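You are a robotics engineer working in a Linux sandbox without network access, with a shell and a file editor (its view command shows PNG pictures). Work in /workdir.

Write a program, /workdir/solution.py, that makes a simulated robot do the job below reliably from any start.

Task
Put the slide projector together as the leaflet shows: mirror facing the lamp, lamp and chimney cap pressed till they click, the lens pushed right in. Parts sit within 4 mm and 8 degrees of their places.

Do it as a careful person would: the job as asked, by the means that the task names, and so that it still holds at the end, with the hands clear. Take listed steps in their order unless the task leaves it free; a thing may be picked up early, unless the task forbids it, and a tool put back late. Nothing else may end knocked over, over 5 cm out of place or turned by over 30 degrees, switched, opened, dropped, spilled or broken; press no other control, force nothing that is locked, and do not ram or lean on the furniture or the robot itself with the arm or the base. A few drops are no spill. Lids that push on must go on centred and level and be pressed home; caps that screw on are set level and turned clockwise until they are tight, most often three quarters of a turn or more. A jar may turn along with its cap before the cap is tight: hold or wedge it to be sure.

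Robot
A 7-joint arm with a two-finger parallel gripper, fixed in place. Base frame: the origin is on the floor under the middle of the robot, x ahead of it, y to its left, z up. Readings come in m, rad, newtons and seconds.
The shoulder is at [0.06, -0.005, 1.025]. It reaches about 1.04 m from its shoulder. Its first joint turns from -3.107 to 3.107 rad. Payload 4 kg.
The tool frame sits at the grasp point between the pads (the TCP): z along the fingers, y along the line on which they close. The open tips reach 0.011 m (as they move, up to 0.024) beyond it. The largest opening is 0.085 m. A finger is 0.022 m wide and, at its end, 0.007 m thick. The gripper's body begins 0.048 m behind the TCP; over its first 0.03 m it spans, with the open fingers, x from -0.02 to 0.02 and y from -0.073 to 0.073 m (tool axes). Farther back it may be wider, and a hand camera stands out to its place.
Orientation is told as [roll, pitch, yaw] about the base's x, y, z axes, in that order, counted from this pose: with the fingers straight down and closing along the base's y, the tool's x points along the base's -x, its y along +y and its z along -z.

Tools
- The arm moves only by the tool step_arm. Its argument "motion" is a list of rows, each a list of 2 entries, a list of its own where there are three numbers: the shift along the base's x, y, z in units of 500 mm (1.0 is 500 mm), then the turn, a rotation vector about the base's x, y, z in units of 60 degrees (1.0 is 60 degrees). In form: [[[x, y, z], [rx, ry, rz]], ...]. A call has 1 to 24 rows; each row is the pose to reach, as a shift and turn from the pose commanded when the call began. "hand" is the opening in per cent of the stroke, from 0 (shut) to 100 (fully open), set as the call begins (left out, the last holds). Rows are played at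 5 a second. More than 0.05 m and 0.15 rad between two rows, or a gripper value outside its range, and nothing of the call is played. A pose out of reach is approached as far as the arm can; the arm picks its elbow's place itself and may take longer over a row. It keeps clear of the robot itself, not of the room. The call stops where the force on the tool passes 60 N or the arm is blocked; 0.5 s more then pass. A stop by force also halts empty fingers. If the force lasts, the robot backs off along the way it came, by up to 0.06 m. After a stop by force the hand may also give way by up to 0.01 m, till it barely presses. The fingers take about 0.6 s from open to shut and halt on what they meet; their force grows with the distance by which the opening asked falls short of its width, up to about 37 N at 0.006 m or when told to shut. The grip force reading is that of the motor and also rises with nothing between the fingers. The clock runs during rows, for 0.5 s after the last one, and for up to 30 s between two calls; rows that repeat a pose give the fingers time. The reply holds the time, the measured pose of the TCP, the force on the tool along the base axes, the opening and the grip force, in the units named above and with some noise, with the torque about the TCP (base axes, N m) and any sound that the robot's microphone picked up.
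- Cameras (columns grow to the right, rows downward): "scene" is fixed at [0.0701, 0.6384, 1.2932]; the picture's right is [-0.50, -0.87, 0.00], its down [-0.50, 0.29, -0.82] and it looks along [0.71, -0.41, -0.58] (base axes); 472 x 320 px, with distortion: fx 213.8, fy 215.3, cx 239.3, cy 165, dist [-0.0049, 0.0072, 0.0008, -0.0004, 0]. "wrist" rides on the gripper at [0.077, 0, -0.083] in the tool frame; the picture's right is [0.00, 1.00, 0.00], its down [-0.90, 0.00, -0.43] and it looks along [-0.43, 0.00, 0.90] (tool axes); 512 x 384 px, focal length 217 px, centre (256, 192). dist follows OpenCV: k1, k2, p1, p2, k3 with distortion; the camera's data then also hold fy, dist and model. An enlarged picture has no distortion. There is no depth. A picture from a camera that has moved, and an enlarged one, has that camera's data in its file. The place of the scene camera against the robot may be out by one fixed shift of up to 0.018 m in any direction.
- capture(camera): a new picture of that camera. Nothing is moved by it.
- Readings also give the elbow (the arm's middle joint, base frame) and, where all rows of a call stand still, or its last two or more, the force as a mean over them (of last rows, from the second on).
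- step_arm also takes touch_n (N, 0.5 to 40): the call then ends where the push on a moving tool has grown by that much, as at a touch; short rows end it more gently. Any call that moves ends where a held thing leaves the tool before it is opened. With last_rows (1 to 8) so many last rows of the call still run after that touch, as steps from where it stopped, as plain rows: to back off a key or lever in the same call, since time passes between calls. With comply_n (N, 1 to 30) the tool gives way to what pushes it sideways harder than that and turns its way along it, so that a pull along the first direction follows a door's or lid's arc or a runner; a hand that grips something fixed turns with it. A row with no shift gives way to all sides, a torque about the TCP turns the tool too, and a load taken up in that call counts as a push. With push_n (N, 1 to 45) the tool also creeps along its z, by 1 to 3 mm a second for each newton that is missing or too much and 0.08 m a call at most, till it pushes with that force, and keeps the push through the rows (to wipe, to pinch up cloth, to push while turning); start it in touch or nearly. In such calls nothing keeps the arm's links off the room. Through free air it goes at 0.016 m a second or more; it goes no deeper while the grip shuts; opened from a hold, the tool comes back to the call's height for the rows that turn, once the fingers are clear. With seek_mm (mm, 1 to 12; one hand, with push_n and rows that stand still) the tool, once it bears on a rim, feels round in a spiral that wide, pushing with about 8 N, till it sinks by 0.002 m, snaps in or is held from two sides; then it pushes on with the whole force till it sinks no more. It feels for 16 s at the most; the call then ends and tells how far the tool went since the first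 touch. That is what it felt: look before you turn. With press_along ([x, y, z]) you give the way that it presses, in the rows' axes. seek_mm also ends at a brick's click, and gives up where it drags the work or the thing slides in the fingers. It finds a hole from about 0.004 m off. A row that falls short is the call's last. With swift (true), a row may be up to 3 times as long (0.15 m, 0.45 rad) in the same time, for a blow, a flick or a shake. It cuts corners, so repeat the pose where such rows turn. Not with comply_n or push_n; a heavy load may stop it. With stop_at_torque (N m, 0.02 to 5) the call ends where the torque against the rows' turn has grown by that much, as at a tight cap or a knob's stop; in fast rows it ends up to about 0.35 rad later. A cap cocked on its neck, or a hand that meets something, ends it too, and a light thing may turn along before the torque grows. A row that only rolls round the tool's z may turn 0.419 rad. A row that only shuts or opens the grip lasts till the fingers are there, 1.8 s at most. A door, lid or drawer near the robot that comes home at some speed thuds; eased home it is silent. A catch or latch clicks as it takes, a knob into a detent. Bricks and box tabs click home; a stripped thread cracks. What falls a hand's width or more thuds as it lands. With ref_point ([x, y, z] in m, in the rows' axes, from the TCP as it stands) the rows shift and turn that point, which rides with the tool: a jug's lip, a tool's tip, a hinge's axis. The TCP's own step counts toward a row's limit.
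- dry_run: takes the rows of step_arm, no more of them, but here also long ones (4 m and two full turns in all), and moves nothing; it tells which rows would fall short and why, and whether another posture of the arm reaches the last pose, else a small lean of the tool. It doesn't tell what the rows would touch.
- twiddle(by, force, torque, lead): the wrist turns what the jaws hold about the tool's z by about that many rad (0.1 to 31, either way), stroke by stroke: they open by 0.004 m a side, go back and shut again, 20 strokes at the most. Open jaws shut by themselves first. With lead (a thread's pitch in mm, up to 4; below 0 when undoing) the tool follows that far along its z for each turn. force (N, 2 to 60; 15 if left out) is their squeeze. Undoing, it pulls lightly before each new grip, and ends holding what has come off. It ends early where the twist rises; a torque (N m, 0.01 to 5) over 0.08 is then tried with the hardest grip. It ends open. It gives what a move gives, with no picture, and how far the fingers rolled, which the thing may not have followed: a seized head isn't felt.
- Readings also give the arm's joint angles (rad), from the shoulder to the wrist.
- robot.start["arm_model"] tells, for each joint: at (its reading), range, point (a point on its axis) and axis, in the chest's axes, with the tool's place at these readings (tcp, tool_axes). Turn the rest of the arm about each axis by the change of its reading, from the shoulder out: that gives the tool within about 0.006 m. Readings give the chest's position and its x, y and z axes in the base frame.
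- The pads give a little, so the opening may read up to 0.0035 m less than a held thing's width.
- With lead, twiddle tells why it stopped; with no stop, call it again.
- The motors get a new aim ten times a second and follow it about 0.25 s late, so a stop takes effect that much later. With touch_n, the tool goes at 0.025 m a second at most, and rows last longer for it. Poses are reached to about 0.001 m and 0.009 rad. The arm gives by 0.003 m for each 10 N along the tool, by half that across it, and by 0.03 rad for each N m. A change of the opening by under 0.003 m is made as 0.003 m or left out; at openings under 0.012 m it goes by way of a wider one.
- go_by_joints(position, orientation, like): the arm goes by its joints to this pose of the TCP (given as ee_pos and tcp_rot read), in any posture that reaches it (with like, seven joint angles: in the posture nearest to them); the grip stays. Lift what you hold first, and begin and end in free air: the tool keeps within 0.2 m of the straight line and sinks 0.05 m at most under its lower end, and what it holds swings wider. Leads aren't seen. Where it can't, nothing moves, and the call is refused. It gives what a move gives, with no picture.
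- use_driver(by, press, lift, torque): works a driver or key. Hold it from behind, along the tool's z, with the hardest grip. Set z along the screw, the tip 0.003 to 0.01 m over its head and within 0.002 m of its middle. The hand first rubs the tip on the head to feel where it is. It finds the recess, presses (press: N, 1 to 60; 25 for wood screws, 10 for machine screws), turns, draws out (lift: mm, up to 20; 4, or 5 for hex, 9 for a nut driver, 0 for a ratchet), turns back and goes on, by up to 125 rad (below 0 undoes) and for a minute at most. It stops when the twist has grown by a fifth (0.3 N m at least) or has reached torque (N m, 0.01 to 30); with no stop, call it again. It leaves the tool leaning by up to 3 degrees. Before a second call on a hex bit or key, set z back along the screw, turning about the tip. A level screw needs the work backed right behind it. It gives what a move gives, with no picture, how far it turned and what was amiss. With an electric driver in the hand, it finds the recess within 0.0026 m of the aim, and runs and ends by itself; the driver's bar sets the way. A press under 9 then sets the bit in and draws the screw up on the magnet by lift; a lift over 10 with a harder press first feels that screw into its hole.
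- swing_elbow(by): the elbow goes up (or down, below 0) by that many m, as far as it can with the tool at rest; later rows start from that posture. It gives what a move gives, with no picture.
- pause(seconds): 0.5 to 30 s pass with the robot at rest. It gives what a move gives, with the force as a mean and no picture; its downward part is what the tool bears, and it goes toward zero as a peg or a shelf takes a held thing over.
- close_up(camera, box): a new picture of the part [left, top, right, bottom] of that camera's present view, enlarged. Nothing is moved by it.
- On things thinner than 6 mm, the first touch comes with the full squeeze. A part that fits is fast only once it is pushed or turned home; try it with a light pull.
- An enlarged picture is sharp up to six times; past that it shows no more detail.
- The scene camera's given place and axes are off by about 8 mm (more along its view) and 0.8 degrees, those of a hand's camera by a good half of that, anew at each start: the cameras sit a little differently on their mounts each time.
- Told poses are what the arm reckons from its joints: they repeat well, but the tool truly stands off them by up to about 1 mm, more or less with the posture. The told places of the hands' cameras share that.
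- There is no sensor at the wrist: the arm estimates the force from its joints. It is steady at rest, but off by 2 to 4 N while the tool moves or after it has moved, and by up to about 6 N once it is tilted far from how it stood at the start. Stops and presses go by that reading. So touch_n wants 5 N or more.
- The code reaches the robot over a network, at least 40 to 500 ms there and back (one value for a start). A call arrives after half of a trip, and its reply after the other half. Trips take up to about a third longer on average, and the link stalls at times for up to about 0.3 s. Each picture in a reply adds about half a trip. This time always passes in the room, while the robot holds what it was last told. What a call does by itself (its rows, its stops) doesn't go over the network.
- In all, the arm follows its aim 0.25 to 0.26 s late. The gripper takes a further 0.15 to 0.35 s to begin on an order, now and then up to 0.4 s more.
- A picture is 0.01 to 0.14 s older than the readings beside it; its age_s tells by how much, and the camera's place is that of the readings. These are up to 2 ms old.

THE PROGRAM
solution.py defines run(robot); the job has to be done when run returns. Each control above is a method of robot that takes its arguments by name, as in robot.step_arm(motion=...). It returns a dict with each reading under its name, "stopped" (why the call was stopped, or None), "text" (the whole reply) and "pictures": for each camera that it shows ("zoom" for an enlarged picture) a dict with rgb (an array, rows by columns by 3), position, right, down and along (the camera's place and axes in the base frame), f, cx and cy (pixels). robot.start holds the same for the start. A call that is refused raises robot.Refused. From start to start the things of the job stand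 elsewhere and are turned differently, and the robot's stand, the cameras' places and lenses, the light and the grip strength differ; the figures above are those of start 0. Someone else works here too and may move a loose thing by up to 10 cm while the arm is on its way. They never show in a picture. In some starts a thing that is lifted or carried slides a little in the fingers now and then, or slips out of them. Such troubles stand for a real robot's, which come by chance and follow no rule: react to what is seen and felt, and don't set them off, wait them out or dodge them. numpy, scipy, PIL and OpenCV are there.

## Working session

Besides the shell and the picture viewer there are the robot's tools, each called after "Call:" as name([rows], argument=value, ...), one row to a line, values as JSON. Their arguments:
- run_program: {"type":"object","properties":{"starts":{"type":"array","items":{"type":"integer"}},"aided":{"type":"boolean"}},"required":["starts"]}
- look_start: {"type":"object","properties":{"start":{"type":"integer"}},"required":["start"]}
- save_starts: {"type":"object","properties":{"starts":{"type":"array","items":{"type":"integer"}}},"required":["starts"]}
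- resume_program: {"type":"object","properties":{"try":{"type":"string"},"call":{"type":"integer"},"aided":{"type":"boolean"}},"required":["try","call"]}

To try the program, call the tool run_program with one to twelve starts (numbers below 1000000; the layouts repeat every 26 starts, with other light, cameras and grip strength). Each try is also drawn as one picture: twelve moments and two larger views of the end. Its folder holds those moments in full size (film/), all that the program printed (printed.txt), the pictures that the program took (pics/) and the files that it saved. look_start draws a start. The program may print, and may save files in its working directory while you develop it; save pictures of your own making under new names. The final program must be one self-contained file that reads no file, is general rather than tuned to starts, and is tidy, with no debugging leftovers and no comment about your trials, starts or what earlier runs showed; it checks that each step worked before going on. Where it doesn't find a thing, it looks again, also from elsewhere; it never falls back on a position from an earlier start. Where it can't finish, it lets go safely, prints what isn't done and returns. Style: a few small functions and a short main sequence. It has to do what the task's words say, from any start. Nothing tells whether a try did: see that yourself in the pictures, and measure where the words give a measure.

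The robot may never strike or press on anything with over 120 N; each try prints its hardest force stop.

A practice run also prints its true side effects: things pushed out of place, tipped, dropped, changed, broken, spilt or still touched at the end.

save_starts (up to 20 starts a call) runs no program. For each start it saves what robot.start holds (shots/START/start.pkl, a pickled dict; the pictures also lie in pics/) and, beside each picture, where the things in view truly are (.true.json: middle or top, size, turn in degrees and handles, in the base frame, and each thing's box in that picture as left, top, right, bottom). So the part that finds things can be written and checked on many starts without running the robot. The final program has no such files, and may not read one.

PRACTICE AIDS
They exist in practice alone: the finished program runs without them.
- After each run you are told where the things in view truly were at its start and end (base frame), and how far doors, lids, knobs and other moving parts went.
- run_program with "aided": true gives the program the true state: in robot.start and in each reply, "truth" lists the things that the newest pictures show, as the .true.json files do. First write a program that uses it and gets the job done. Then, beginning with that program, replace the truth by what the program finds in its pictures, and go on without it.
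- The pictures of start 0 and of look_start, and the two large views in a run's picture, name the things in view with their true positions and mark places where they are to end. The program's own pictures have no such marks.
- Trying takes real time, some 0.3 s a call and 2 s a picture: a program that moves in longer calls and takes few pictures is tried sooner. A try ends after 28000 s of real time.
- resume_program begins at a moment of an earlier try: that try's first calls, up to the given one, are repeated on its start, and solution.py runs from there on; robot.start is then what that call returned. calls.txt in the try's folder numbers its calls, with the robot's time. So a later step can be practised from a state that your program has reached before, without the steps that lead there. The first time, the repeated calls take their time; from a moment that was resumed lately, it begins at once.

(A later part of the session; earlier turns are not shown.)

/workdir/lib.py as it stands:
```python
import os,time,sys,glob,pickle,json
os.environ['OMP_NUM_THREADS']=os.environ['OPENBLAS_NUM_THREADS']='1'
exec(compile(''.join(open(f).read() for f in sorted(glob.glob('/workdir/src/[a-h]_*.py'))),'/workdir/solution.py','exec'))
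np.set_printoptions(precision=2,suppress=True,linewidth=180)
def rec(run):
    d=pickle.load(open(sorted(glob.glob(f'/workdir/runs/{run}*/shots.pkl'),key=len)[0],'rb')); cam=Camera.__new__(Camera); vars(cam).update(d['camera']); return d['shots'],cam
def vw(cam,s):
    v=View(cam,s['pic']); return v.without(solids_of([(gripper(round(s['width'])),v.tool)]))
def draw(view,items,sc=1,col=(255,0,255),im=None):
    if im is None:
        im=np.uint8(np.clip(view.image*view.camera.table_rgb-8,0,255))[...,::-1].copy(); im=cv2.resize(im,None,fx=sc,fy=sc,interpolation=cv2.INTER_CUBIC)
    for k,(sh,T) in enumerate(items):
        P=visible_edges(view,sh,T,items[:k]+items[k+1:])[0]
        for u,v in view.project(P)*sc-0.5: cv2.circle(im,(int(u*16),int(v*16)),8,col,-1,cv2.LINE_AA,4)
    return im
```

```bash
cd /workdir && wc -l src/*.py && cat t4.py && cat src/f_scene.py
```

```text
  216 src/a_geom.py
   76 src/b_models.py
  308 src/c_vision.py
  125 src/d_arm.py
  141 src/e_kit.py
  195 src/f_scene.py
  137 src/g_plan.py
  370 src/h_steps.py
 1568 total
from lib import *
# replays first surveys of recorded runs with the present search
for run in sys.argv[1:]:
    shots,cam=rec(run); cam.mount=[s for s in shots if 'mount' in s][0]['mount']; sc=Scene(); t0=time.time()
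    views=[vw(cam,s) for s in shots[:4]]; sc.map_table(views); o=''
    _m=merit; log=[]
    def merit(v,sh,seen): r=_m(v,sh,seen); log.append((r,apply(seen.pose,sh.middle))); return r
    for th in sorted(sc.things,key=lambda t:-norm(t.shape.high-t.shape.low)):
        if not th.holder:
            log.clear(); r=sc.find(views,th); b=max(log,key=lambda x:x[0]); o+=f' {th.name[:5]} {b[0]:.2f}/{max([x[0] for x in log if norm(x[1]-b[1])>40],default=0):.2f}'
    merit=_m; print(run,o,round(time.time()-t0),flush=True)


# ---------------------------------------------------------------- knowing where things are

CELL = 7.0
GRID = np.stack(np.meshgrid(np.arange(200, 1300, CELL), np.arange(-900, 900, CELL), TABLE, indexing="ij"), -1)[:, :, 0]
ON_TABLE, LOOSE = spread((4, 4, 0.1), (0.05, 0.05, 4)), spread(4, 8)


def resting(shape, turn):
    """The shape's pose when it lies turned like this on the floor, its middle over the origin."""
    middle, lowest = apply(turn, shape.middle), apply(turn, shape.corners)[:, 2].min(initial=0)
    return pose((-middle[0], -middle[1], -lowest)) @ turn


def steady(shape, rest):
    """Whether the shape is unlikely to topple from this pose on the floor."""
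    size = np.ptp(apply(rest, shape.corners), axis=0)
    return size[2] < 1.15 * size[:2].min()


def distance(points, bodies):
    """How far the points are from the nearest of the bodies."""
    return np.min([np.full(len(points), np.inf), *[shape.distance(apply(inv(T), points)) for shape, T in bodies]], 0)


def nearness(thing, points):
    """How likely a thing is to turn up at these points, from 1 down."""
    if thing.holder or thing.last_seen is None:
        return 1
    return np.interp(norm((points - thing.last_seen)[..., :2], axis=-1), (130, 600), (1, 0.4))


def in_sight(views, shape, T):
    """Whether most of the shape would show in one of the views."""
    return max(view.clear[view.pixels(apply(T, shape.cloud))].mean() for view in views) > 0.7


class Scene:
    """Everything on the table, as last seen."""

    def __init__(self):
        self.fixtures, self.parts = kit()
        self.base, self.leaflet = self.fixtures[:2]
        self.table = SimpleNamespace(pose=np.eye(4))
        self.top, self.groups = None, {}
        for part in self.parts:
            if part.packing:
                part.holder, part.place = part.packing.holder, part.packing.place

    @property
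    def things(self):
        return self.fixtures + self.parts

    def standing(self, *but):
        """The bodies that stand on the table or in each other, but for these and what they hold."""
        return [thing.body for thing in self.things
                if thing.carriers[-1] is self.table and not any(other in thing.carriers[:-1] for other in but)]

    def group(self, thing):
        """The thing's shape together with all that it holds."""
        def within(rider):
            return np.eye(4) if rider is thing else within(rider.holder) @ rider.place

        bodies = [(rider.shape, within(rider)) for rider in self.things if thing in rider.carriers[:-1]]
        key = tuple((shape, T.tobytes()) for shape, T in bodies)
        if key not in self.groups:
            self.groups[key] = joined(bodies) if bodies[1:] else thing.shape
        return self.groups[key]

    def map_table(self, views):
        """Notes which points of GRID lie on the table."""
        bare = cv2.erode(np.uint8(likeness(views, BARE, GRID) > 0.6), np.ones((3, 3), np.uint8))
        outlines = cv2.findContours(bare, cv2.RETR_EXTERNAL, cv2.CHAIN_APPROX_SIMPLE)[0]
        if not outlines:
            raise Trouble("the table is not in sight")
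        self.top = cv2.fillConvexPoly(0 * bare, cv2.convexHull(max(outlines, key=cv2.contourArea)), 1)

    def free_spots(self, part):
        """Two points of the table, near at hand, with room round them for the part."""
        room = norm((part.shape.high - part.shape.low)[:2]) / 2
        inland = cv2.distanceTransform(np.pad(self.top, 1), cv2.DIST_L2, 3)[1:-1, 1:-1] * CELL
        spots = GRID[inland > room + 25]
        gaps = distance(spots + 10 * Z, self.standing(part))
        worth = np.minimum(gaps - room, 70) - 0.3 * abs(norm((spots - SHOULDER)[:, :2], axis=1) - 500)
        spots = spots[np.argsort(-worth)]
        return spots[0], spots[np.argmax(norm(spots - spots[0], axis=1) > 120)]

    def backdrop(self, view, thing):
        """The view for seeking a thing among the things that are known, on the table alone if it is a part."""
        solids = solids_of(self.standing(thing))
        if self.leaflet.holder and thing is not self.leaflet:
            solids.append(placed(self.leaflet.pose, LEAFLET_ROOM))
        view = view.against(solids, {solid.colour for solid in self.group(thing).solids})
        if thing.home:
            cells = np.float32((view.ground() - GRID[0, 0]) / CELL)
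            view.clear &= cv2.remap(self.top, cells[..., 1], cells[..., 0], cv2.INTER_NEAREST)
        return view

    def on_table(self, views, thing, turns):
        """Poses of a thing, turned in these ways, wherever the table is free and not seen to be bare."""
        shape, guesses = thing.shape, []
        every = 1 + int(norm(shape.high - shape.low) // 150)
        spots = GRID[::every, ::every][self.top[::every, ::every] > 0]
        for rest in (resting(shape, turn) for turn in turns):
            middles = spots + apply(rest, shape.middle)
            bare = np.min([likeness(views, BARE, middles + 12 * side) for side in (0, X, Y)], 0)
            free = (bare < 0.5) & (distance(middles, self.standing(thing)) > 0) & (nearness(thing, middles) > 0.45)
            shifts = np.zeros((free.sum(), 4, 4))
            shifts[:, :3, 3] = spots[free]
            guesses += [turned(Z, yaw) @ rest + shifts for yaw in ROUND]
        return np.concatenate(guesses)

    def tumbled(self, views, part):
        """Poses of a part in any attitude, wherever its colour shows near the place at which it was lost."""
        skin, count = probes(part.shape)[0], 30000
        colour = np.bincount(skin[:, 12].astype(int)).argmax()
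        points = RANDOM.uniform((-140, -140, TABLE), (140, 140, TABLE + 130), (100000, 3)) + part.last_seen * (1, 1, 0)
        points = points[np.argsort(-likeness(views, colour, points, 1))[:600]]
        points = points[np.argsort(distance(points, self.standing(part)) < 0, kind="stable")[:150]]
        poses = np.repeat(np.eye(4)[None], count, 0)
        poses[:, :3, :3] = Rotation.random(count, RANDOM).as_matrix()
        marks = RANDOM.choice(skin[skin[:, 12] == colour, :3], count)
        poses[:, :3, 3] = RANDOM.choice(points, count) - np.einsum("nij,nj->ni", poses[:, :3, :3], marks)
        return poses

    def sightings(self, views, thing):
        """Fits of a thing wherever it may be, each with its holder and whether it lies level there."""
        shape, others = self.group(thing), self.standing(thing)
        if thing.holder:
            yield from ((seen, self.table, thing.level)
                        for seen in search(views, shape, thing.pose[None], ON_TABLE if thing.level else LOOSE, others))
            return
        turns = ANY_SIDE if thing.fallen else LYING if thing.shape is LAMP else UPRIGHT
        yield from ((seen, self.table, True)
                    for seen in search(views, shape, self.on_table(views, thing, turns), ON_TABLE, others))
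        if thing.fallen:
            for seat in thing.packing, thing.home:
                if seat and seat.holder.carriers[-1] and (seat is thing.packing or seat.holder.in_place):
                    yield fit(views, shape, seat.pose, spread(0.7, 0.7), others), seat.holder, True
            yield from ((seen, self.table, False)
                        for seen in search(views, shape, self.tumbled(views, thing), LOOSE, others))

    def find(self, views, thing):
        """Seeks a thing where it was or, if it is lost, anywhere; tells whether it was found."""
        views, shape = [self.backdrop(view, thing) for view in views], self.group(thing)

        def worth(seen, holder, level):
            place = 1.3 if holder is not self.table else 1 if level else 0.85
            return merit(views, shape, seen) * place * nearness(thing, apply(seen.pose, shape.middle))

        best = max(self.sightings(views, thing), key=lambda sighting: worth(*sighting), default=None)
        if not best or worth(*best) < 0.13:
            return False
        seen, holder, thing.level = best
        thing.settle(seen.pose, holder)
        return True

    def check(self, views):
        """Gives up the places of the things that the views no longer show there."""
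        for thing in self.things:
            if thing.holder is self.table and not self.find(views, thing) and in_sight(views, *thing.body):
                thing.lose()

    def others(self, thing):
        """The bodies that may hide the thing and what it holds."""
        return [other.body for other in self.things if other.carriers[-1] and thing not in other.carriers[:-1]]

    def visibility(self, view, thing):
        return visibility(view, self.group(thing), thing.pose, self.others(thing))

    def follow(self, view, thing, guesses, freedom, least):
        """Corrects the place of a thing from a close view, if that shows enough of it."""
        if self.visibility(view, thing) > 5:
            fits = [fit([view], self.group(thing), T, freedom, self.others(thing), widths=(1, 3)) for T in guesses]
            seen = max(fits, key=lambda one: one.agreement + 0.05 * (one is fits[0]))
            if seen.agreement < least:
                raise Trouble(f"the {thing.name} is not where it was")
            thing.settle(seen.pose)
            if thing.holder is self.table and seen is not fits[0]:
                raise Trouble(f"the {thing.name} lies the other way round")

    def track(self, view, thing):
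        """Corrects the place of a thing, and of what it stands in."""
        root = thing.carriers[-2]
        guesses = [root.pose] + (flipped(root.shape, root.pose) if root.pose[2, 2] < 0.9 else [])
        self.follow(view, root, guesses, spread((2.5, 2.5, 0.02), (0.02, 0.02, 1.5)) if root.level else LOOSE / 3, 0.2)
        if thing is not root:
            self.follow(view, thing, [thing.pose], spread((0.4, 0.4, 0.1), 0.5), 0.1)

    def watch(self, view):
        """Makes sure that the things in plain sight still stand where they did."""
        for thing in self.things:
            if thing.holder is self.table and thing is not self.leaflet and self.visibility(view, thing) > 20:
                self.track(view, thing)
```

```bash
cd /workdir && cat src/a_geom.py src/c_vision.py
```

```text
"""Assembles the slide projector, guided by the wrist camera.

Lengths are in mm, angles in rad, and poses are 4 x 4 matrices in the robot's base frame.
"""
from collections import namedtuple
from copy import copy
from dataclasses import dataclass, replace
from functools import lru_cache
from itertools import product
from types import SimpleNamespace

import cv2
import numpy as np
from numpy.linalg import inv, norm
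from scipy.ndimage import map_coordinates
from scipy.spatial import ConvexHull
from scipy.spatial.transform import Rotation

X, Y, Z = np.eye(3)
DEG = np.pi / 180
RANDOM = np.random.default_rng(0)


class Trouble(Exception):
    """A step did not go as it should."""


# ---------------------------------------------------------------- geometry

def pose(shift=(0, 0, 0), turn=(0, 0, 0)):
    """The pose with this shift and this rotation (a rotation vector or a matrix)."""
    T = np.eye(4)
    T[:3, 3] = shift
    T[:3, :3] = Rotation.from_rotvec(turn).as_matrix() if np.ndim(turn) == 1 else turn
    return T


def turned(axis, degrees):
    return pose(turn=axis * degrees * DEG)


def apply(T, points):
    return np.asarray(points) @ T[:3, :3].T + T[:3, 3]


def apply_all(poses, points):
    return np.asarray(points) @ poses[:, :3, :3].transpose(0, 2, 1) + poses[:, None, :3, 3]


def nudge(T, change):
    """T, shifted by change[:3] and turned about its own origin by change[3:]."""
    return pose(T[:3, 3] + change[:3], Rotation.from_rotvec(change[3:]).as_matrix() @ T[:3, :3])


def change(A, B):
    """The nudge that takes A to B."""
    return np.r_[B[:3, 3] - A[:3, 3], Rotation.from_matrix(B[:3, :3] @ A[:3, :3].T).as_rotvec()]


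def spread(shift, degrees, frame=np.eye(4), lever=np.zeros(3)):
    """How far a pose may be out, along and about a frame's axes, as columns of nudges.

    The lever leads from the point about which it turns to its origin.
    """
    sizes, R = np.r_[np.broadcast_to(shift, 3), np.broadcast_to(degrees, 3) * DEG], frame[:3, :3]
    return np.block([[R, np.cross(R.T, lever).T], [0 * R, R]]) * sizes


def scatter(T, freedom, count):
    """T and so many poses round it."""
    nudges = np.vstack([np.zeros(6), RANDOM.normal(size=(count, 6)) @ freedom.T])
    poses = np.repeat(T[None], count + 1, 0)
    poses[:, :3, 3] += nudges[:, :3]
    poses[:, :3, :3] = Rotation.from_rotvec(nudges[:, 3:]).as_matrix() @ T[:3, :3]
    return poses


def unit(v):
    return v / np.maximum(norm(v, axis=-1, keepdims=True), 1e-9)


def span(size, middle=0):
    return middle - size / 2, middle + size / 2


# The ranges of log(red / green), log(blue / green) and log(green), relative to the table top.
COLOURS = np.array([
    ((-0.05, 0.08), (-0.25, 0.12), (-0.5, 0.5)),
    ((-0.24, -0.08), (0.12, 0.45), (-1.4, -0.25)),
    ((-0.05, 0.2), (-0.1, 0.45), (-4, -0.9)),
    ((-0.08, 0.08), (0.16, 0.4), (-0.45, 1)),
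    ((-0.08, 0.08), (0.12, 0.4), (-0.8, 1)),
    ((0.05, 0.6), (-1.5, -0.25), (-1.4, 0.5)),
    ((-1.5, -0.24), (-0.5, 0.1), (-1.5, 0.3)),
    ((0.45, 3), (-0.4, 0.5), (-2.5, 0)),
    ((0.11, 0.35), (-0.3, 0.15), (-1, 0.2)),
    ((-9, 9), (-9, 9), (-9, 9))])
BARE, SLATE, BLACK, WHITE, STEEL, GOLD, GREEN, RED, WOOD, ANY = range(len(COLOURS))

# A convex solid. Each row of its edges holds a point, the edge's direction there, the normals
# of the two faces that meet in it, and its kind: a box's edge, a rim, or a round side's contour.
Solid = namedtuple("Solid", "colour corners planes edges")
EDGE, RIM, CONTOUR = range(3)


def edge_rows(points, along, normal_a, normal_b, kind):
    vectors = np.broadcast_arrays(points, along, normal_a, normal_b)
    return np.column_stack([*vectors, np.full(len(points), kind)])


def line(a, b, normal_a, normal_b, kind=RIM):
    a, b = np.array([a, b], float)
    length = norm(b - a)
    steps = np.linspace(0.8, length - 0.8, max(5, int(length / 2.5)))[:, None]
    return edge_rows(a + steps * unit(b - a), unit(b - a), normal_a, normal_b, kind)


def circle(count, phase=0):
    angles = (np.arange(count) + phase) * 2 * np.pi / count
    return np.column_stack([np.cos(angles), np.sin(angles), np.zeros(count)])


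def box(colour, *limits):
    limits, axes, edges = np.sort(np.array(limits, float)), np.eye(3), []
    for k, a, b in product(range(3), (0, 1), (0, 1)):
        i, j = (k + 1) % 3, (k + 2) % 3
        ends = limits[i, a] * axes[i] + limits[j, b] * axes[j] + np.outer(limits[k], axes[k])
        edges.append(line(*ends, (2 * a - 1) * axes[i], (2 * b - 1) * axes[j], EDGE))
    planes = np.column_stack([np.vstack([axes, -axes]), np.r_[-limits[:, 1], limits[:, 0]]])
    return Solid(colour, np.array(list(product(*limits))), planes, np.vstack(edges))


def lathe(colour, *profile, x=0):
    """The solid that a profile of (radius, z) sweeps round an upright axis at this x."""
    profile, out = np.array(profile, float), circle(48)
    slopes = unit(np.diff(profile, axis=0))
    normals = np.vstack([(0, -1), slopes[:, ::-1] * (1, -1), (0, 1)])

    def swept(v, ring=out):
        return v[0] * ring + v[1] * Z

    edges = [edge_rows(x * X + swept(p), np.cross(Z, out), swept(a), swept(b), RIM if a @ b < 0.64 else CONTOUR)
             for p, a, b in zip(profile, normals, normals[1:])]
    planes = [(0, 0, -1, profile[0, 1]), (0, 0, 1, -profile[-1, 1])]
    for p, q, slope, normal in zip(profile, profile[1:], slopes, normals[1:]):
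        sides = [swept(normal, circle(48, phase)) for phase in (-0.5, 0.5)]
        for point in np.linspace(p, q, 2 * max(1, int(norm(q - p) / 2)) + 1)[1::2]:
            edges.append(edge_rows(x * X + swept(point), swept(slope), *sides, CONTOUR))
        facing, touching = swept(normal, circle(12)), x * X + swept(p, 0.966 * circle(12))
        planes.extend(np.column_stack([facing, -np.sum(facing * touching, 1)]))
    corners = np.vstack([x * X + swept(p) for p in profile])
    return Solid(colour, corners, np.array(planes), np.vstack(edges))


def slot(x, y, z):
    """The rim of an oblong opening in a top face."""
    corners = [(x[0], y[0], z), (x[1], y[0], z), (x[1], y[1], z), (x[0], y[1], z)]
    return np.vstack([line(corners[i - 1], corners[i], Z, Z) for i in range(4)])


def bore(middle, radius, normal):
    """The rim of a round opening."""
    out = circle(48)[:, :2] @ [np.roll(normal, 1), np.cross(normal, np.roll(normal, 1))]
    return edge_rows(middle + radius * out, np.cross(normal, out), normal, normal, RIM)


def placed_edges(T, edges):
    vectors = (edges[:, 3:12].reshape(-1, 3) @ T[:3, :3].T).reshape(-1, 9)
    return np.column_stack([apply(T, edges[:, :3]), vectors, edges[:, 12]])


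def placed(T, solid):
    return Solid(solid.colour, apply(T, solid.corners), solid.planes @ inv(T), placed_edges(T, solid.edges))


class Shape:
    """A body made of convex solids, with the edges that a camera can see on it."""

    def __init__(self, *solids, rims=()):
        self.solids, self.rims = solids, list(rims)
        self.corners = np.vstack([solid.corners for solid in solids])
        self.low, self.high = self.corners.min(0), self.corners.max(0)
        self.middle = (self.low + self.high) / 2
        edges = np.vstack([solid.edges for solid in solids] + list(rims))
        points, a, b, kind = edges[:, :3], edges[:, 6:9], edges[:, 9:12], edges[:, 12]
        bare = np.min([self.distance(points + 0.2 * d) for d in (a + b, a - b, b - a)], 0) > 0
        self.edges = edges[bare | (kind != EDGE)]
        self.colours = np.array([solid.colour for solid in solids])[self.distances(self.edges[:, :3]).argmin(0)]
        self.cloud = self.edges[np.unique(self.edges[:, :3] // 6, axis=0, return_index=True)[1], :3]

    def distances(self, points):
        """How far the points lie outside each solid (below 0: inside)."""
        return np.array([(points @ solid.planes[:, :3].T + solid.planes[:, 3]).max(1) for solid in self.solids])

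    def distance(self, points):
        return self.distances(points).min(0)

    def hides(self, eye, points):
        """Which of the points the body hides from the eye."""
        hidden, sight = np.zeros(len(points), bool), self.middle - eye
        near = norm(np.cross(unit(points - eye), sight), axis=1) < norm(self.high - self.middle)
        for solid in self.solids if near.any() else ():
            rate = (points - eye) @ solid.planes[:, :3].T + 1e-9
            crossing = -(solid.planes @ np.append(eye, 1) + 0.1) / rate
            enters = np.where(rate < 0, crossing, 0).max(1, initial=0)
            hidden |= enters < np.where(rate > 0, crossing, 1).min(1, initial=1)
        return hidden


def solids_of(bodies):
    """The solids of several bodies, each a shape and its pose."""
    return [placed(T, solid) for shape, T in bodies for solid in shape.solids]


def joined(bodies):
    return Shape(*solids_of(bodies), rims=[placed_edges(T, rim) for shape, T in bodies for rim in shape.rims])


# ---------------------------------------------------------------- seeing

def picture_pose(picture):
    axes = np.column_stack([picture[key] for key in ("right", "down", "along")])
    return pose(np.array(picture["position"]) * 1000, Rotation.from_matrix(axes).as_matrix())


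def plainness(slope):
    """How surely a change of brightness per pixel is an edge, from 0 to 1."""
    return np.clip((slope - 0.012) / 0.04, 0, 1)


class Camera:
    """The wrist camera: its told and its true place on the tool, and how it shows the table."""

    def __init__(self, picture, tool):
        self.told = self.mount = inv(tool) @ picture_pose(picture)
        self.table_rgb = None

    def balance(self, pictures):
        """Takes the table top's colour from pictures in which it fills much of the view."""
        rgb = np.vstack([picture["rgb"].reshape(-1, 3) for picture in pictures]) + 8.0
        self.table_rgb = np.median(rgb[(rgb[:, 2] < 0.78 * rgb[:, 1]) & (rgb[:, 1] > 60)], 0)


class View:
    """One picture of the wrist camera."""

    def __init__(self, camera, picture):
        self.camera, self.tool = camera, picture_pose(picture) @ inv(camera.told)
        self.focus, self.centre = picture["f"], np.array([picture["cx"], picture["cy"]])
        self.image = cv2.GaussianBlur(np.float32((picture["rgb"] + 8.0) / camera.table_rgb), (0, 0), 0.7)
        self.size = np.array(self.image.shape[1::-1])
        self.clear = np.pad(np.ones(self.size[::-1] - 8, np.uint8), 4)
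        self.colours, self.grain = self.colour_map(), self.edge_map()

    def colour_map(self):
        """For each of COLOURS, how well each pixel fits it."""
        red, green, blue = np.log(self.image).transpose(2, 0, 1)
        seen = np.dstack([red - green, blue - green, green])
        outside = [(seen - seen.clip(*np.transpose(r))) / (0.03, 0.05, 0.15) for r in COLOURS]
        fits = np.exp(-np.sum(np.square(outside), -1), dtype=np.float32)
        fits[SLATE:ANY] *= 1 - fits[BARE]
        return fits

    def edge_map(self):
        """For each pixel, a vector as long as its edge is plain, at twice the angle of its normal."""
        down, right = np.gradient(np.sqrt(self.image), axis=(0, 1))
        doubled = np.sum((right + 1j * down) ** 2, -1)
        doubled *= plainness(abs(doubled) ** 0.5) / (abs(doubled) + 1e-9)
        return np.dstack([doubled.real, doubled.imag])

    def cover(self, solids):
        """The pixels on and just round these solids."""
        covered = np.zeros_like(self.clear)
        for solid in solids:
            cv2.fillConvexPoly(covered, cv2.convexHull(np.int32(self.project(solid.corners).clip(-5000, 5000))), 1)
        return cv2.dilate(covered, np.ones((5, 5), np.uint8))

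    def without(self, solids):
        """The same view with these solids blanked out."""
        view = copy(self)
        view.clear = self.clear & (1 - self.cover(solids))
        return view

    def against(self, solids, colours):
        """The same view for seeking these colours: solids that have them are blanked out, others count as bare."""
        alike = {ANY, *colours, *((WHITE, STEEL) if {WHITE, STEEL} & colours else ())}
        view = self.without([solid for solid in solids if solid.colour in alike])
        view.colours = self.colours.copy()
        view.colours[BARE] = np.where(self.cover(solids), 1 - self.colours[list(colours)].max(0), self.colours[BARE])
        return view

    def ground(self):
        """The points of the table's plane that the pixels show."""
        eye, axes = self.pose[:3, 3], self.pose[:3, :3]
        spots = np.dstack(np.meshgrid(*map(np.arange, self.size))) - self.centre
        rays = spots @ axes[:, :2].T + self.focus * axes[:, 2]
        return eye + rays * (TABLE - eye[2]) / np.minimum(rays[..., 2:], -1)

    def seen_from(self, tool):
        """The same view, as if it had been taken with the tool at this pose."""
        view = copy(self)
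        view.tool = tool
        return view

    @property
    def pose(self):
        return self.tool @ self.camera.mount

    def project(self, points):
        local = apply(inv(self.pose), points)
        return self.centre + self.focus * local[..., :2] / np.maximum(local[..., 2:], 5)

    def pixels(self, points):
        """The rows and columns at which the points lie."""
        spots = self.project(points).clip(0, self.size - 1).astype(int)
        return spots[..., 1], spots[..., 0]

    def scale(self, points):
        """Pixels per mm at about the points' distance."""
        return self.focus / max(apply(inv(self.pose), points)[:, 2].mean(), 50)


def likeness(views, colour, points, doubt=0.01):
    """How much the points have this colour, in the views that show them."""
    clear = np.array([view.clear[view.pixels(points)] for view in views])
    alike = np.array([view.colours[colour][view.pixels(points)] for view in views])
    return np.sum(clear * alike, 0) / (clear.sum(0) + doubt)


@lru_cache(maxsize=None)
def probes(shape):
    """Points on the shape's skin and points just outside its edges, as edge rows with a colour."""
    skin, halo = [], []
    for solid in shape.solids:
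        middle, size = solid.corners.mean(0), np.ptp(solid.corners, axis=0)
        count = int(np.sqrt(size @ np.roll(size, 1)))
        rays = RANDOM.dirichlet(np.full(len(solid.corners), 2 / len(solid.corners)), count) @ solid.corners - middle
        rate = rays @ solid.planes[:, :3].T / -(solid.planes @ np.append(middle, 1))
        normals = solid.planes[rate.argmax(1), :3]
        skin.append(edge_rows(middle + rays / rate.max(1)[:, None], normals, normals, normals, solid.colour))
        edges = solid.edges[RANDOM.choice(len(solid.edges), count * (1 + 3 * (len(solid.corners) > 8)))]
        outside = edges[:, :3] + 7 * unit(edges[:, 6:9] + edges[:, 9:12])
        halo.append(np.column_stack([outside, edges[:, 3:12], np.full(len(edges), BARE)]))
    skin, halo, hull = np.vstack(skin), np.vstack(halo), ConvexHull(shape.corners).equations
    outside = (halo[:, :3] @ hull[:, :3].T + hull[:, 3]).max(1) > 4
    return skin[shape.distance(skin[:, :3] + skin[:, 6:9]) > 0], halo[outside]


def resemblance(views, shape, poses, every=1):
    """For each pose, how well the pictures show the shape's colours there and the table round it."""
    skin, halo = (rows[::every] for rows in probes(shape))
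    rows, is_skin = np.vstack([skin, halo]), np.arange(len(skin) + len(halo)) < len(skin)
    points = apply_all(poses, rows[:, :3])
    seen, alike = np.zeros((2, len(poses), len(rows)))
    for view in views:
        eye = np.einsum("nij,ni->nj", poses[:, :3, :3], view.pose[:3, 3] - poses[:, :3, 3])
        a, b = (unit(eye - shape.middle) @ rows[:, k:k + 3].T for k in (6, 9))
        pixels = view.pixels(points)
        weight = np.where(is_skin, a.clip(0), a * b < 0) * view.clear[pixels]
        seen += weight
        alike += weight * view.colours[(rows[:, 12].astype(int), *pixels)]
    inner, outer = (alike[:, k].sum(1) / (seen[:, k].sum(1) + 0.04 * k.sum()) for k in (is_skin, ~is_skin))
    return inner * (0.1 + 0.9 * outer)


def visible_edges(view, shape, T, others):
    """The shape's edge points in sight, in the base frame, their normals in the picture and their colours."""
    edges, eye = shape.edges, view.pose[:3, 3]
    sight = unit(apply(inv(T), eye) - edges[:, :3])
    a, b = np.sum(sight * edges[:, 6:9], 1), np.sum(sight * edges[:, 9:12], 1)
    seen = np.flatnonzero(np.where(edges[:, 12] == CONTOUR, a * b < 0, np.maximum(a, b) > 0.15))
    seen = seen[view.clear[view.pixels(apply(T, edges[seen, :3]))] > 0]
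    for body, B in [(shape, T), *others]:
        seen = seen[~body.hides(apply(inv(B), eye), apply(inv(B) @ T, edges[seen, :3]))]
    points = apply(T, edges[seen, :3])
    along = view.project(apply(T, edges[seen, :3] + 0.1 * edges[seen, 3:6])) - view.project(points)
    return points, unit(along)[:, ::-1] * (1, -1), shape.colours[seen]


def visibility(view, shape, T, others):
    """How many edge points in sight fix the shape's place, in the direction in which they are fewest."""
    across = visible_edges(view, shape, T, others)[1]
    return np.linalg.eigvalsh(across.T @ across)[0]


def alignment(views, shape, poses, others, blur):
    """For each of these neighbouring poses, how well the shape's edges lie on the pictures'."""
    score = np.zeros(len(poses))
    for view in views:
        points, across, _ = visible_edges(view, shape, poses[0], others)
        if len(points):
            every = len(points) * len(views) // 400 + 1
            grain = cv2.GaussianBlur(view.grain, (0, 0), blur * view.scale(points))
            pixels = view.pixels(apply_all(poses @ inv(poses[0]), points[::every]))
            a, b = across[::every].T
            score += every * np.einsum("npk,kp->n", grain[pixels], [a * a - b * b, 2 * a * b])
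    return score


def nearest_edges(view, spots, across, colours, reach):
    """How many pixels across from each spot the picture has an edge of that colour, and how plain it is."""
    steps = np.arange(-np.ceil(reach) - 3, np.ceil(reach) + 3.5, 0.5)
    columns, rows = (spots[:, None] + steps[:, None] * across[:, None] - 0.5).transpose(2, 0, 1)
    values = np.sqrt([map_coordinates(view.image[..., k], [rows, columns], order=1, mode="nearest") for k in range(3)])
    alike = map_coordinates(view.colours, [colours[:, None] + 0 * rows, rows, columns], order=1, mode="nearest")
    alike = 0.7 + 0.3 * np.maximum(alike[:, :-10], alike[:, 10:])
    slope = norm(values[..., 5:-3] - values[..., 3:-5], axis=0)
    before, here, after, steps = slope[:, :-2], slope[:, 1:-1], slope[:, 2:], steps[5:-5]
    merit = ((here >= after) & (here > before)) * alike * np.sqrt(here) * np.exp(-(steps / reach) ** 2)
    best = np.arange(len(spots)), merit.argmax(1)
    between = 0.25 * (before - after)[best] / np.minimum((before - 2 * here + after)[best], -1e-9)
    return steps[best[1]] + between.clip(-0.25, 0.25), (merit[best] > 0) * alike[best] * plainness(here[best])


def evidence(view, shape, T, reach, others=()):
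    """Compares the shape's edges at T with the picture's, up to reach mm away.

    Gives the normal equations (6 x 7) for a nudge of T, and each edge point's agreement.
    """
    points, across, colours = visible_edges(view, shape, T, others)
    if len(points) < 4:
        return np.zeros((6, 7)), np.zeros(0)
    local, scale = apply(inv(view.pose), points), view.scale(points)
    reach = max(reach, 1.5 / scale)
    miss, plain = nearest_edges(view, view.project(points), across, colours, reach * scale)
    slope = np.column_stack([across, -np.sum(across * local[:, :2], 1) / local[:, 2]])
    slope = slope * view.focus / scale / local[:, 2:] @ view.pose[:3, :3].T
    rows = np.column_stack([slope, np.cross(points - T[:3, 3], slope), miss / scale])
    agreement = plain / (1 + (miss / scale / (0.5 * reach)) ** 2) ** 2
    return rows[:, :6].T * agreement @ rows / reach ** 2, agreement


class Fit(namedtuple("Fit", "pose support count")):
    """A pose found for a shape, and how many of how many edge points agree with the pictures."""

    @property
    def agreement(self):
        return self.support / (self.count + 5)


def snap(views, shape, T, expected, freedom, others):
    """Moves the shape from T onto the nearest edges."""
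    stiffness = inv(freedom @ freedom.T)
    for reach in (1.6, 1.2, 1, 0.8, 0.8):
        equations, agreement = zip(*[evidence(view, shape, T, reach, others) for view in views])
        total = sum(equations) + np.column_stack([stiffness, stiffness @ change(T, expected)])
        T = nudge(T, np.linalg.solve(total[:, :6], total[:, 6]))
    agreement = np.concatenate(agreement)
    return Fit(T, agreement.sum(), len(agreement))


def best_few(poses, scores, shape, count, apart):
    """The best poses, no two of which put the shape within so many mm of each other."""
    corners = apply_all(poses, list(product(*zip(shape.low, shape.high))))
    left = np.argsort(-scores)
    while len(left) and count:
        yield poses[left[0]]
        left, count = left[norm(corners[left] - corners[left[0]], axis=-1).max(1) > apart], count - 1


def fit(views, shape, expected, freedom, others=(), tries=4, widths=(1,)):
    """The pose at which the shape's edges agree best, sought over so many times its freedom."""
    found = [snap(views, shape, expected, expected, freedom, others)]
    for width in widths:
        poses = scatter(expected, width * freedom, 1500)
        for T in best_few(poses, alignment(views, shape, poses, others, 1.2), shape, tries, 4):
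            near = scatter(T, 0.3 * width * freedom, 300)
            T = near[alignment(views, shape, near, others, 0.6).argmax()]
            found.append(snap(views, shape, T, expected, width * freedom, others))

    def worth(one):
        distance = norm(inv(freedom) @ change(expected, one.pose))
        return (one.support - 0.2 * one.count) / (found[0].count + 20) - 0.06 * np.log1p(distance ** 2 / 4)

    return max(found, key=worth)


def flipped(shape, T):
    """The three poses in which the shape fills the same box as at T."""
    middle = pose(shape.middle)
    return [T @ middle @ turned(axis, 180) @ inv(middle) for axis in (X, Y, Z)]


def merit(views, shape, seen):
    """How surely the pictures show the shape where it was fitted, by its edges and its colours."""
    return seen.agreement * resemblance(views, shape, seen.pose[None])[0] ** 0.5


def search(views, shape, guesses, freedom, others):
    """Fits of the shape near the likeliest of the guesses, first by colour, then by edges."""
    parts = np.array_split(guesses, len(guesses) // 4000 + 1)
    guesses = guesses[np.argsort(-np.concatenate([resemblance(views, shape, part, 7) for part in parts]))[:1500]]
    for T in best_few(guesses, resemblance(views, shape, guesses), shape, 8, 25):
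        for size in (1, 0.8, 0.6, 0.4):
            near = scatter(T, freedom * size, 100)
            T = near[resemblance(views, shape, near).argmax()]
        yield fit(views, shape, T, freedom, others, 1)


def find_pads(view):
    """Sets the camera's place on the tool from a picture of the open pads."""
    pads = fit([view], pad_marks(), view.tool, spread(5, 0.2), tries=12)
    if pads.agreement < 0.5:
        raise Trouble("the camera does not show the pads")
    view.camera.mount = inv(pads.pose) @ view.pose


def calibrate(pad_view, views, T):
    """Refines the camera's place on the tool together with the base's pose T, which it gives."""
    camera, pads = pad_view.camera, pad_marks()
    sizes = np.r_[5, 5, 0.2, np.array([0.02, 0.02, 3]) * DEG, 5, 5, 5, np.full(3, 0.5 * DEG)]
    for doubt in (5, 2, 1, 0.3):
        total = np.column_stack([np.diag(sizes ** -2), np.zeros(12)])
        total[2, 12] = (TABLE - T[2, 3]) * total[2, 2]
        for view, shape, at in [(pad_view, pads, pad_view.tool), *[(view, BASE, T) for view in views]]:
            seen = fit([view], shape, at, spread(doubt if shape is BASE else 0.7, doubt / 5)).pose
            weight = evidence(view, shape, seen, 0.8)[0][:, :6]
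            weight = weight @ inv(np.eye(6) + spread(0.3, 0.05) ** 2 @ weight)
            by_camera = spread(1, 1 / DEG, view.tool, at[:3, 3] - view.pose[:3, 3])
            effect = np.hstack([np.eye(6) * (shape is BASE), -by_camera])
            total += effect.T @ weight @ np.column_stack([effect, change(at, seen)])
        step = np.linalg.solve(total[:, :12], total[:, 12])
        T, camera.mount = nudge(T, step[:6]), nudge(camera.mount, step[6:])
    return T
```

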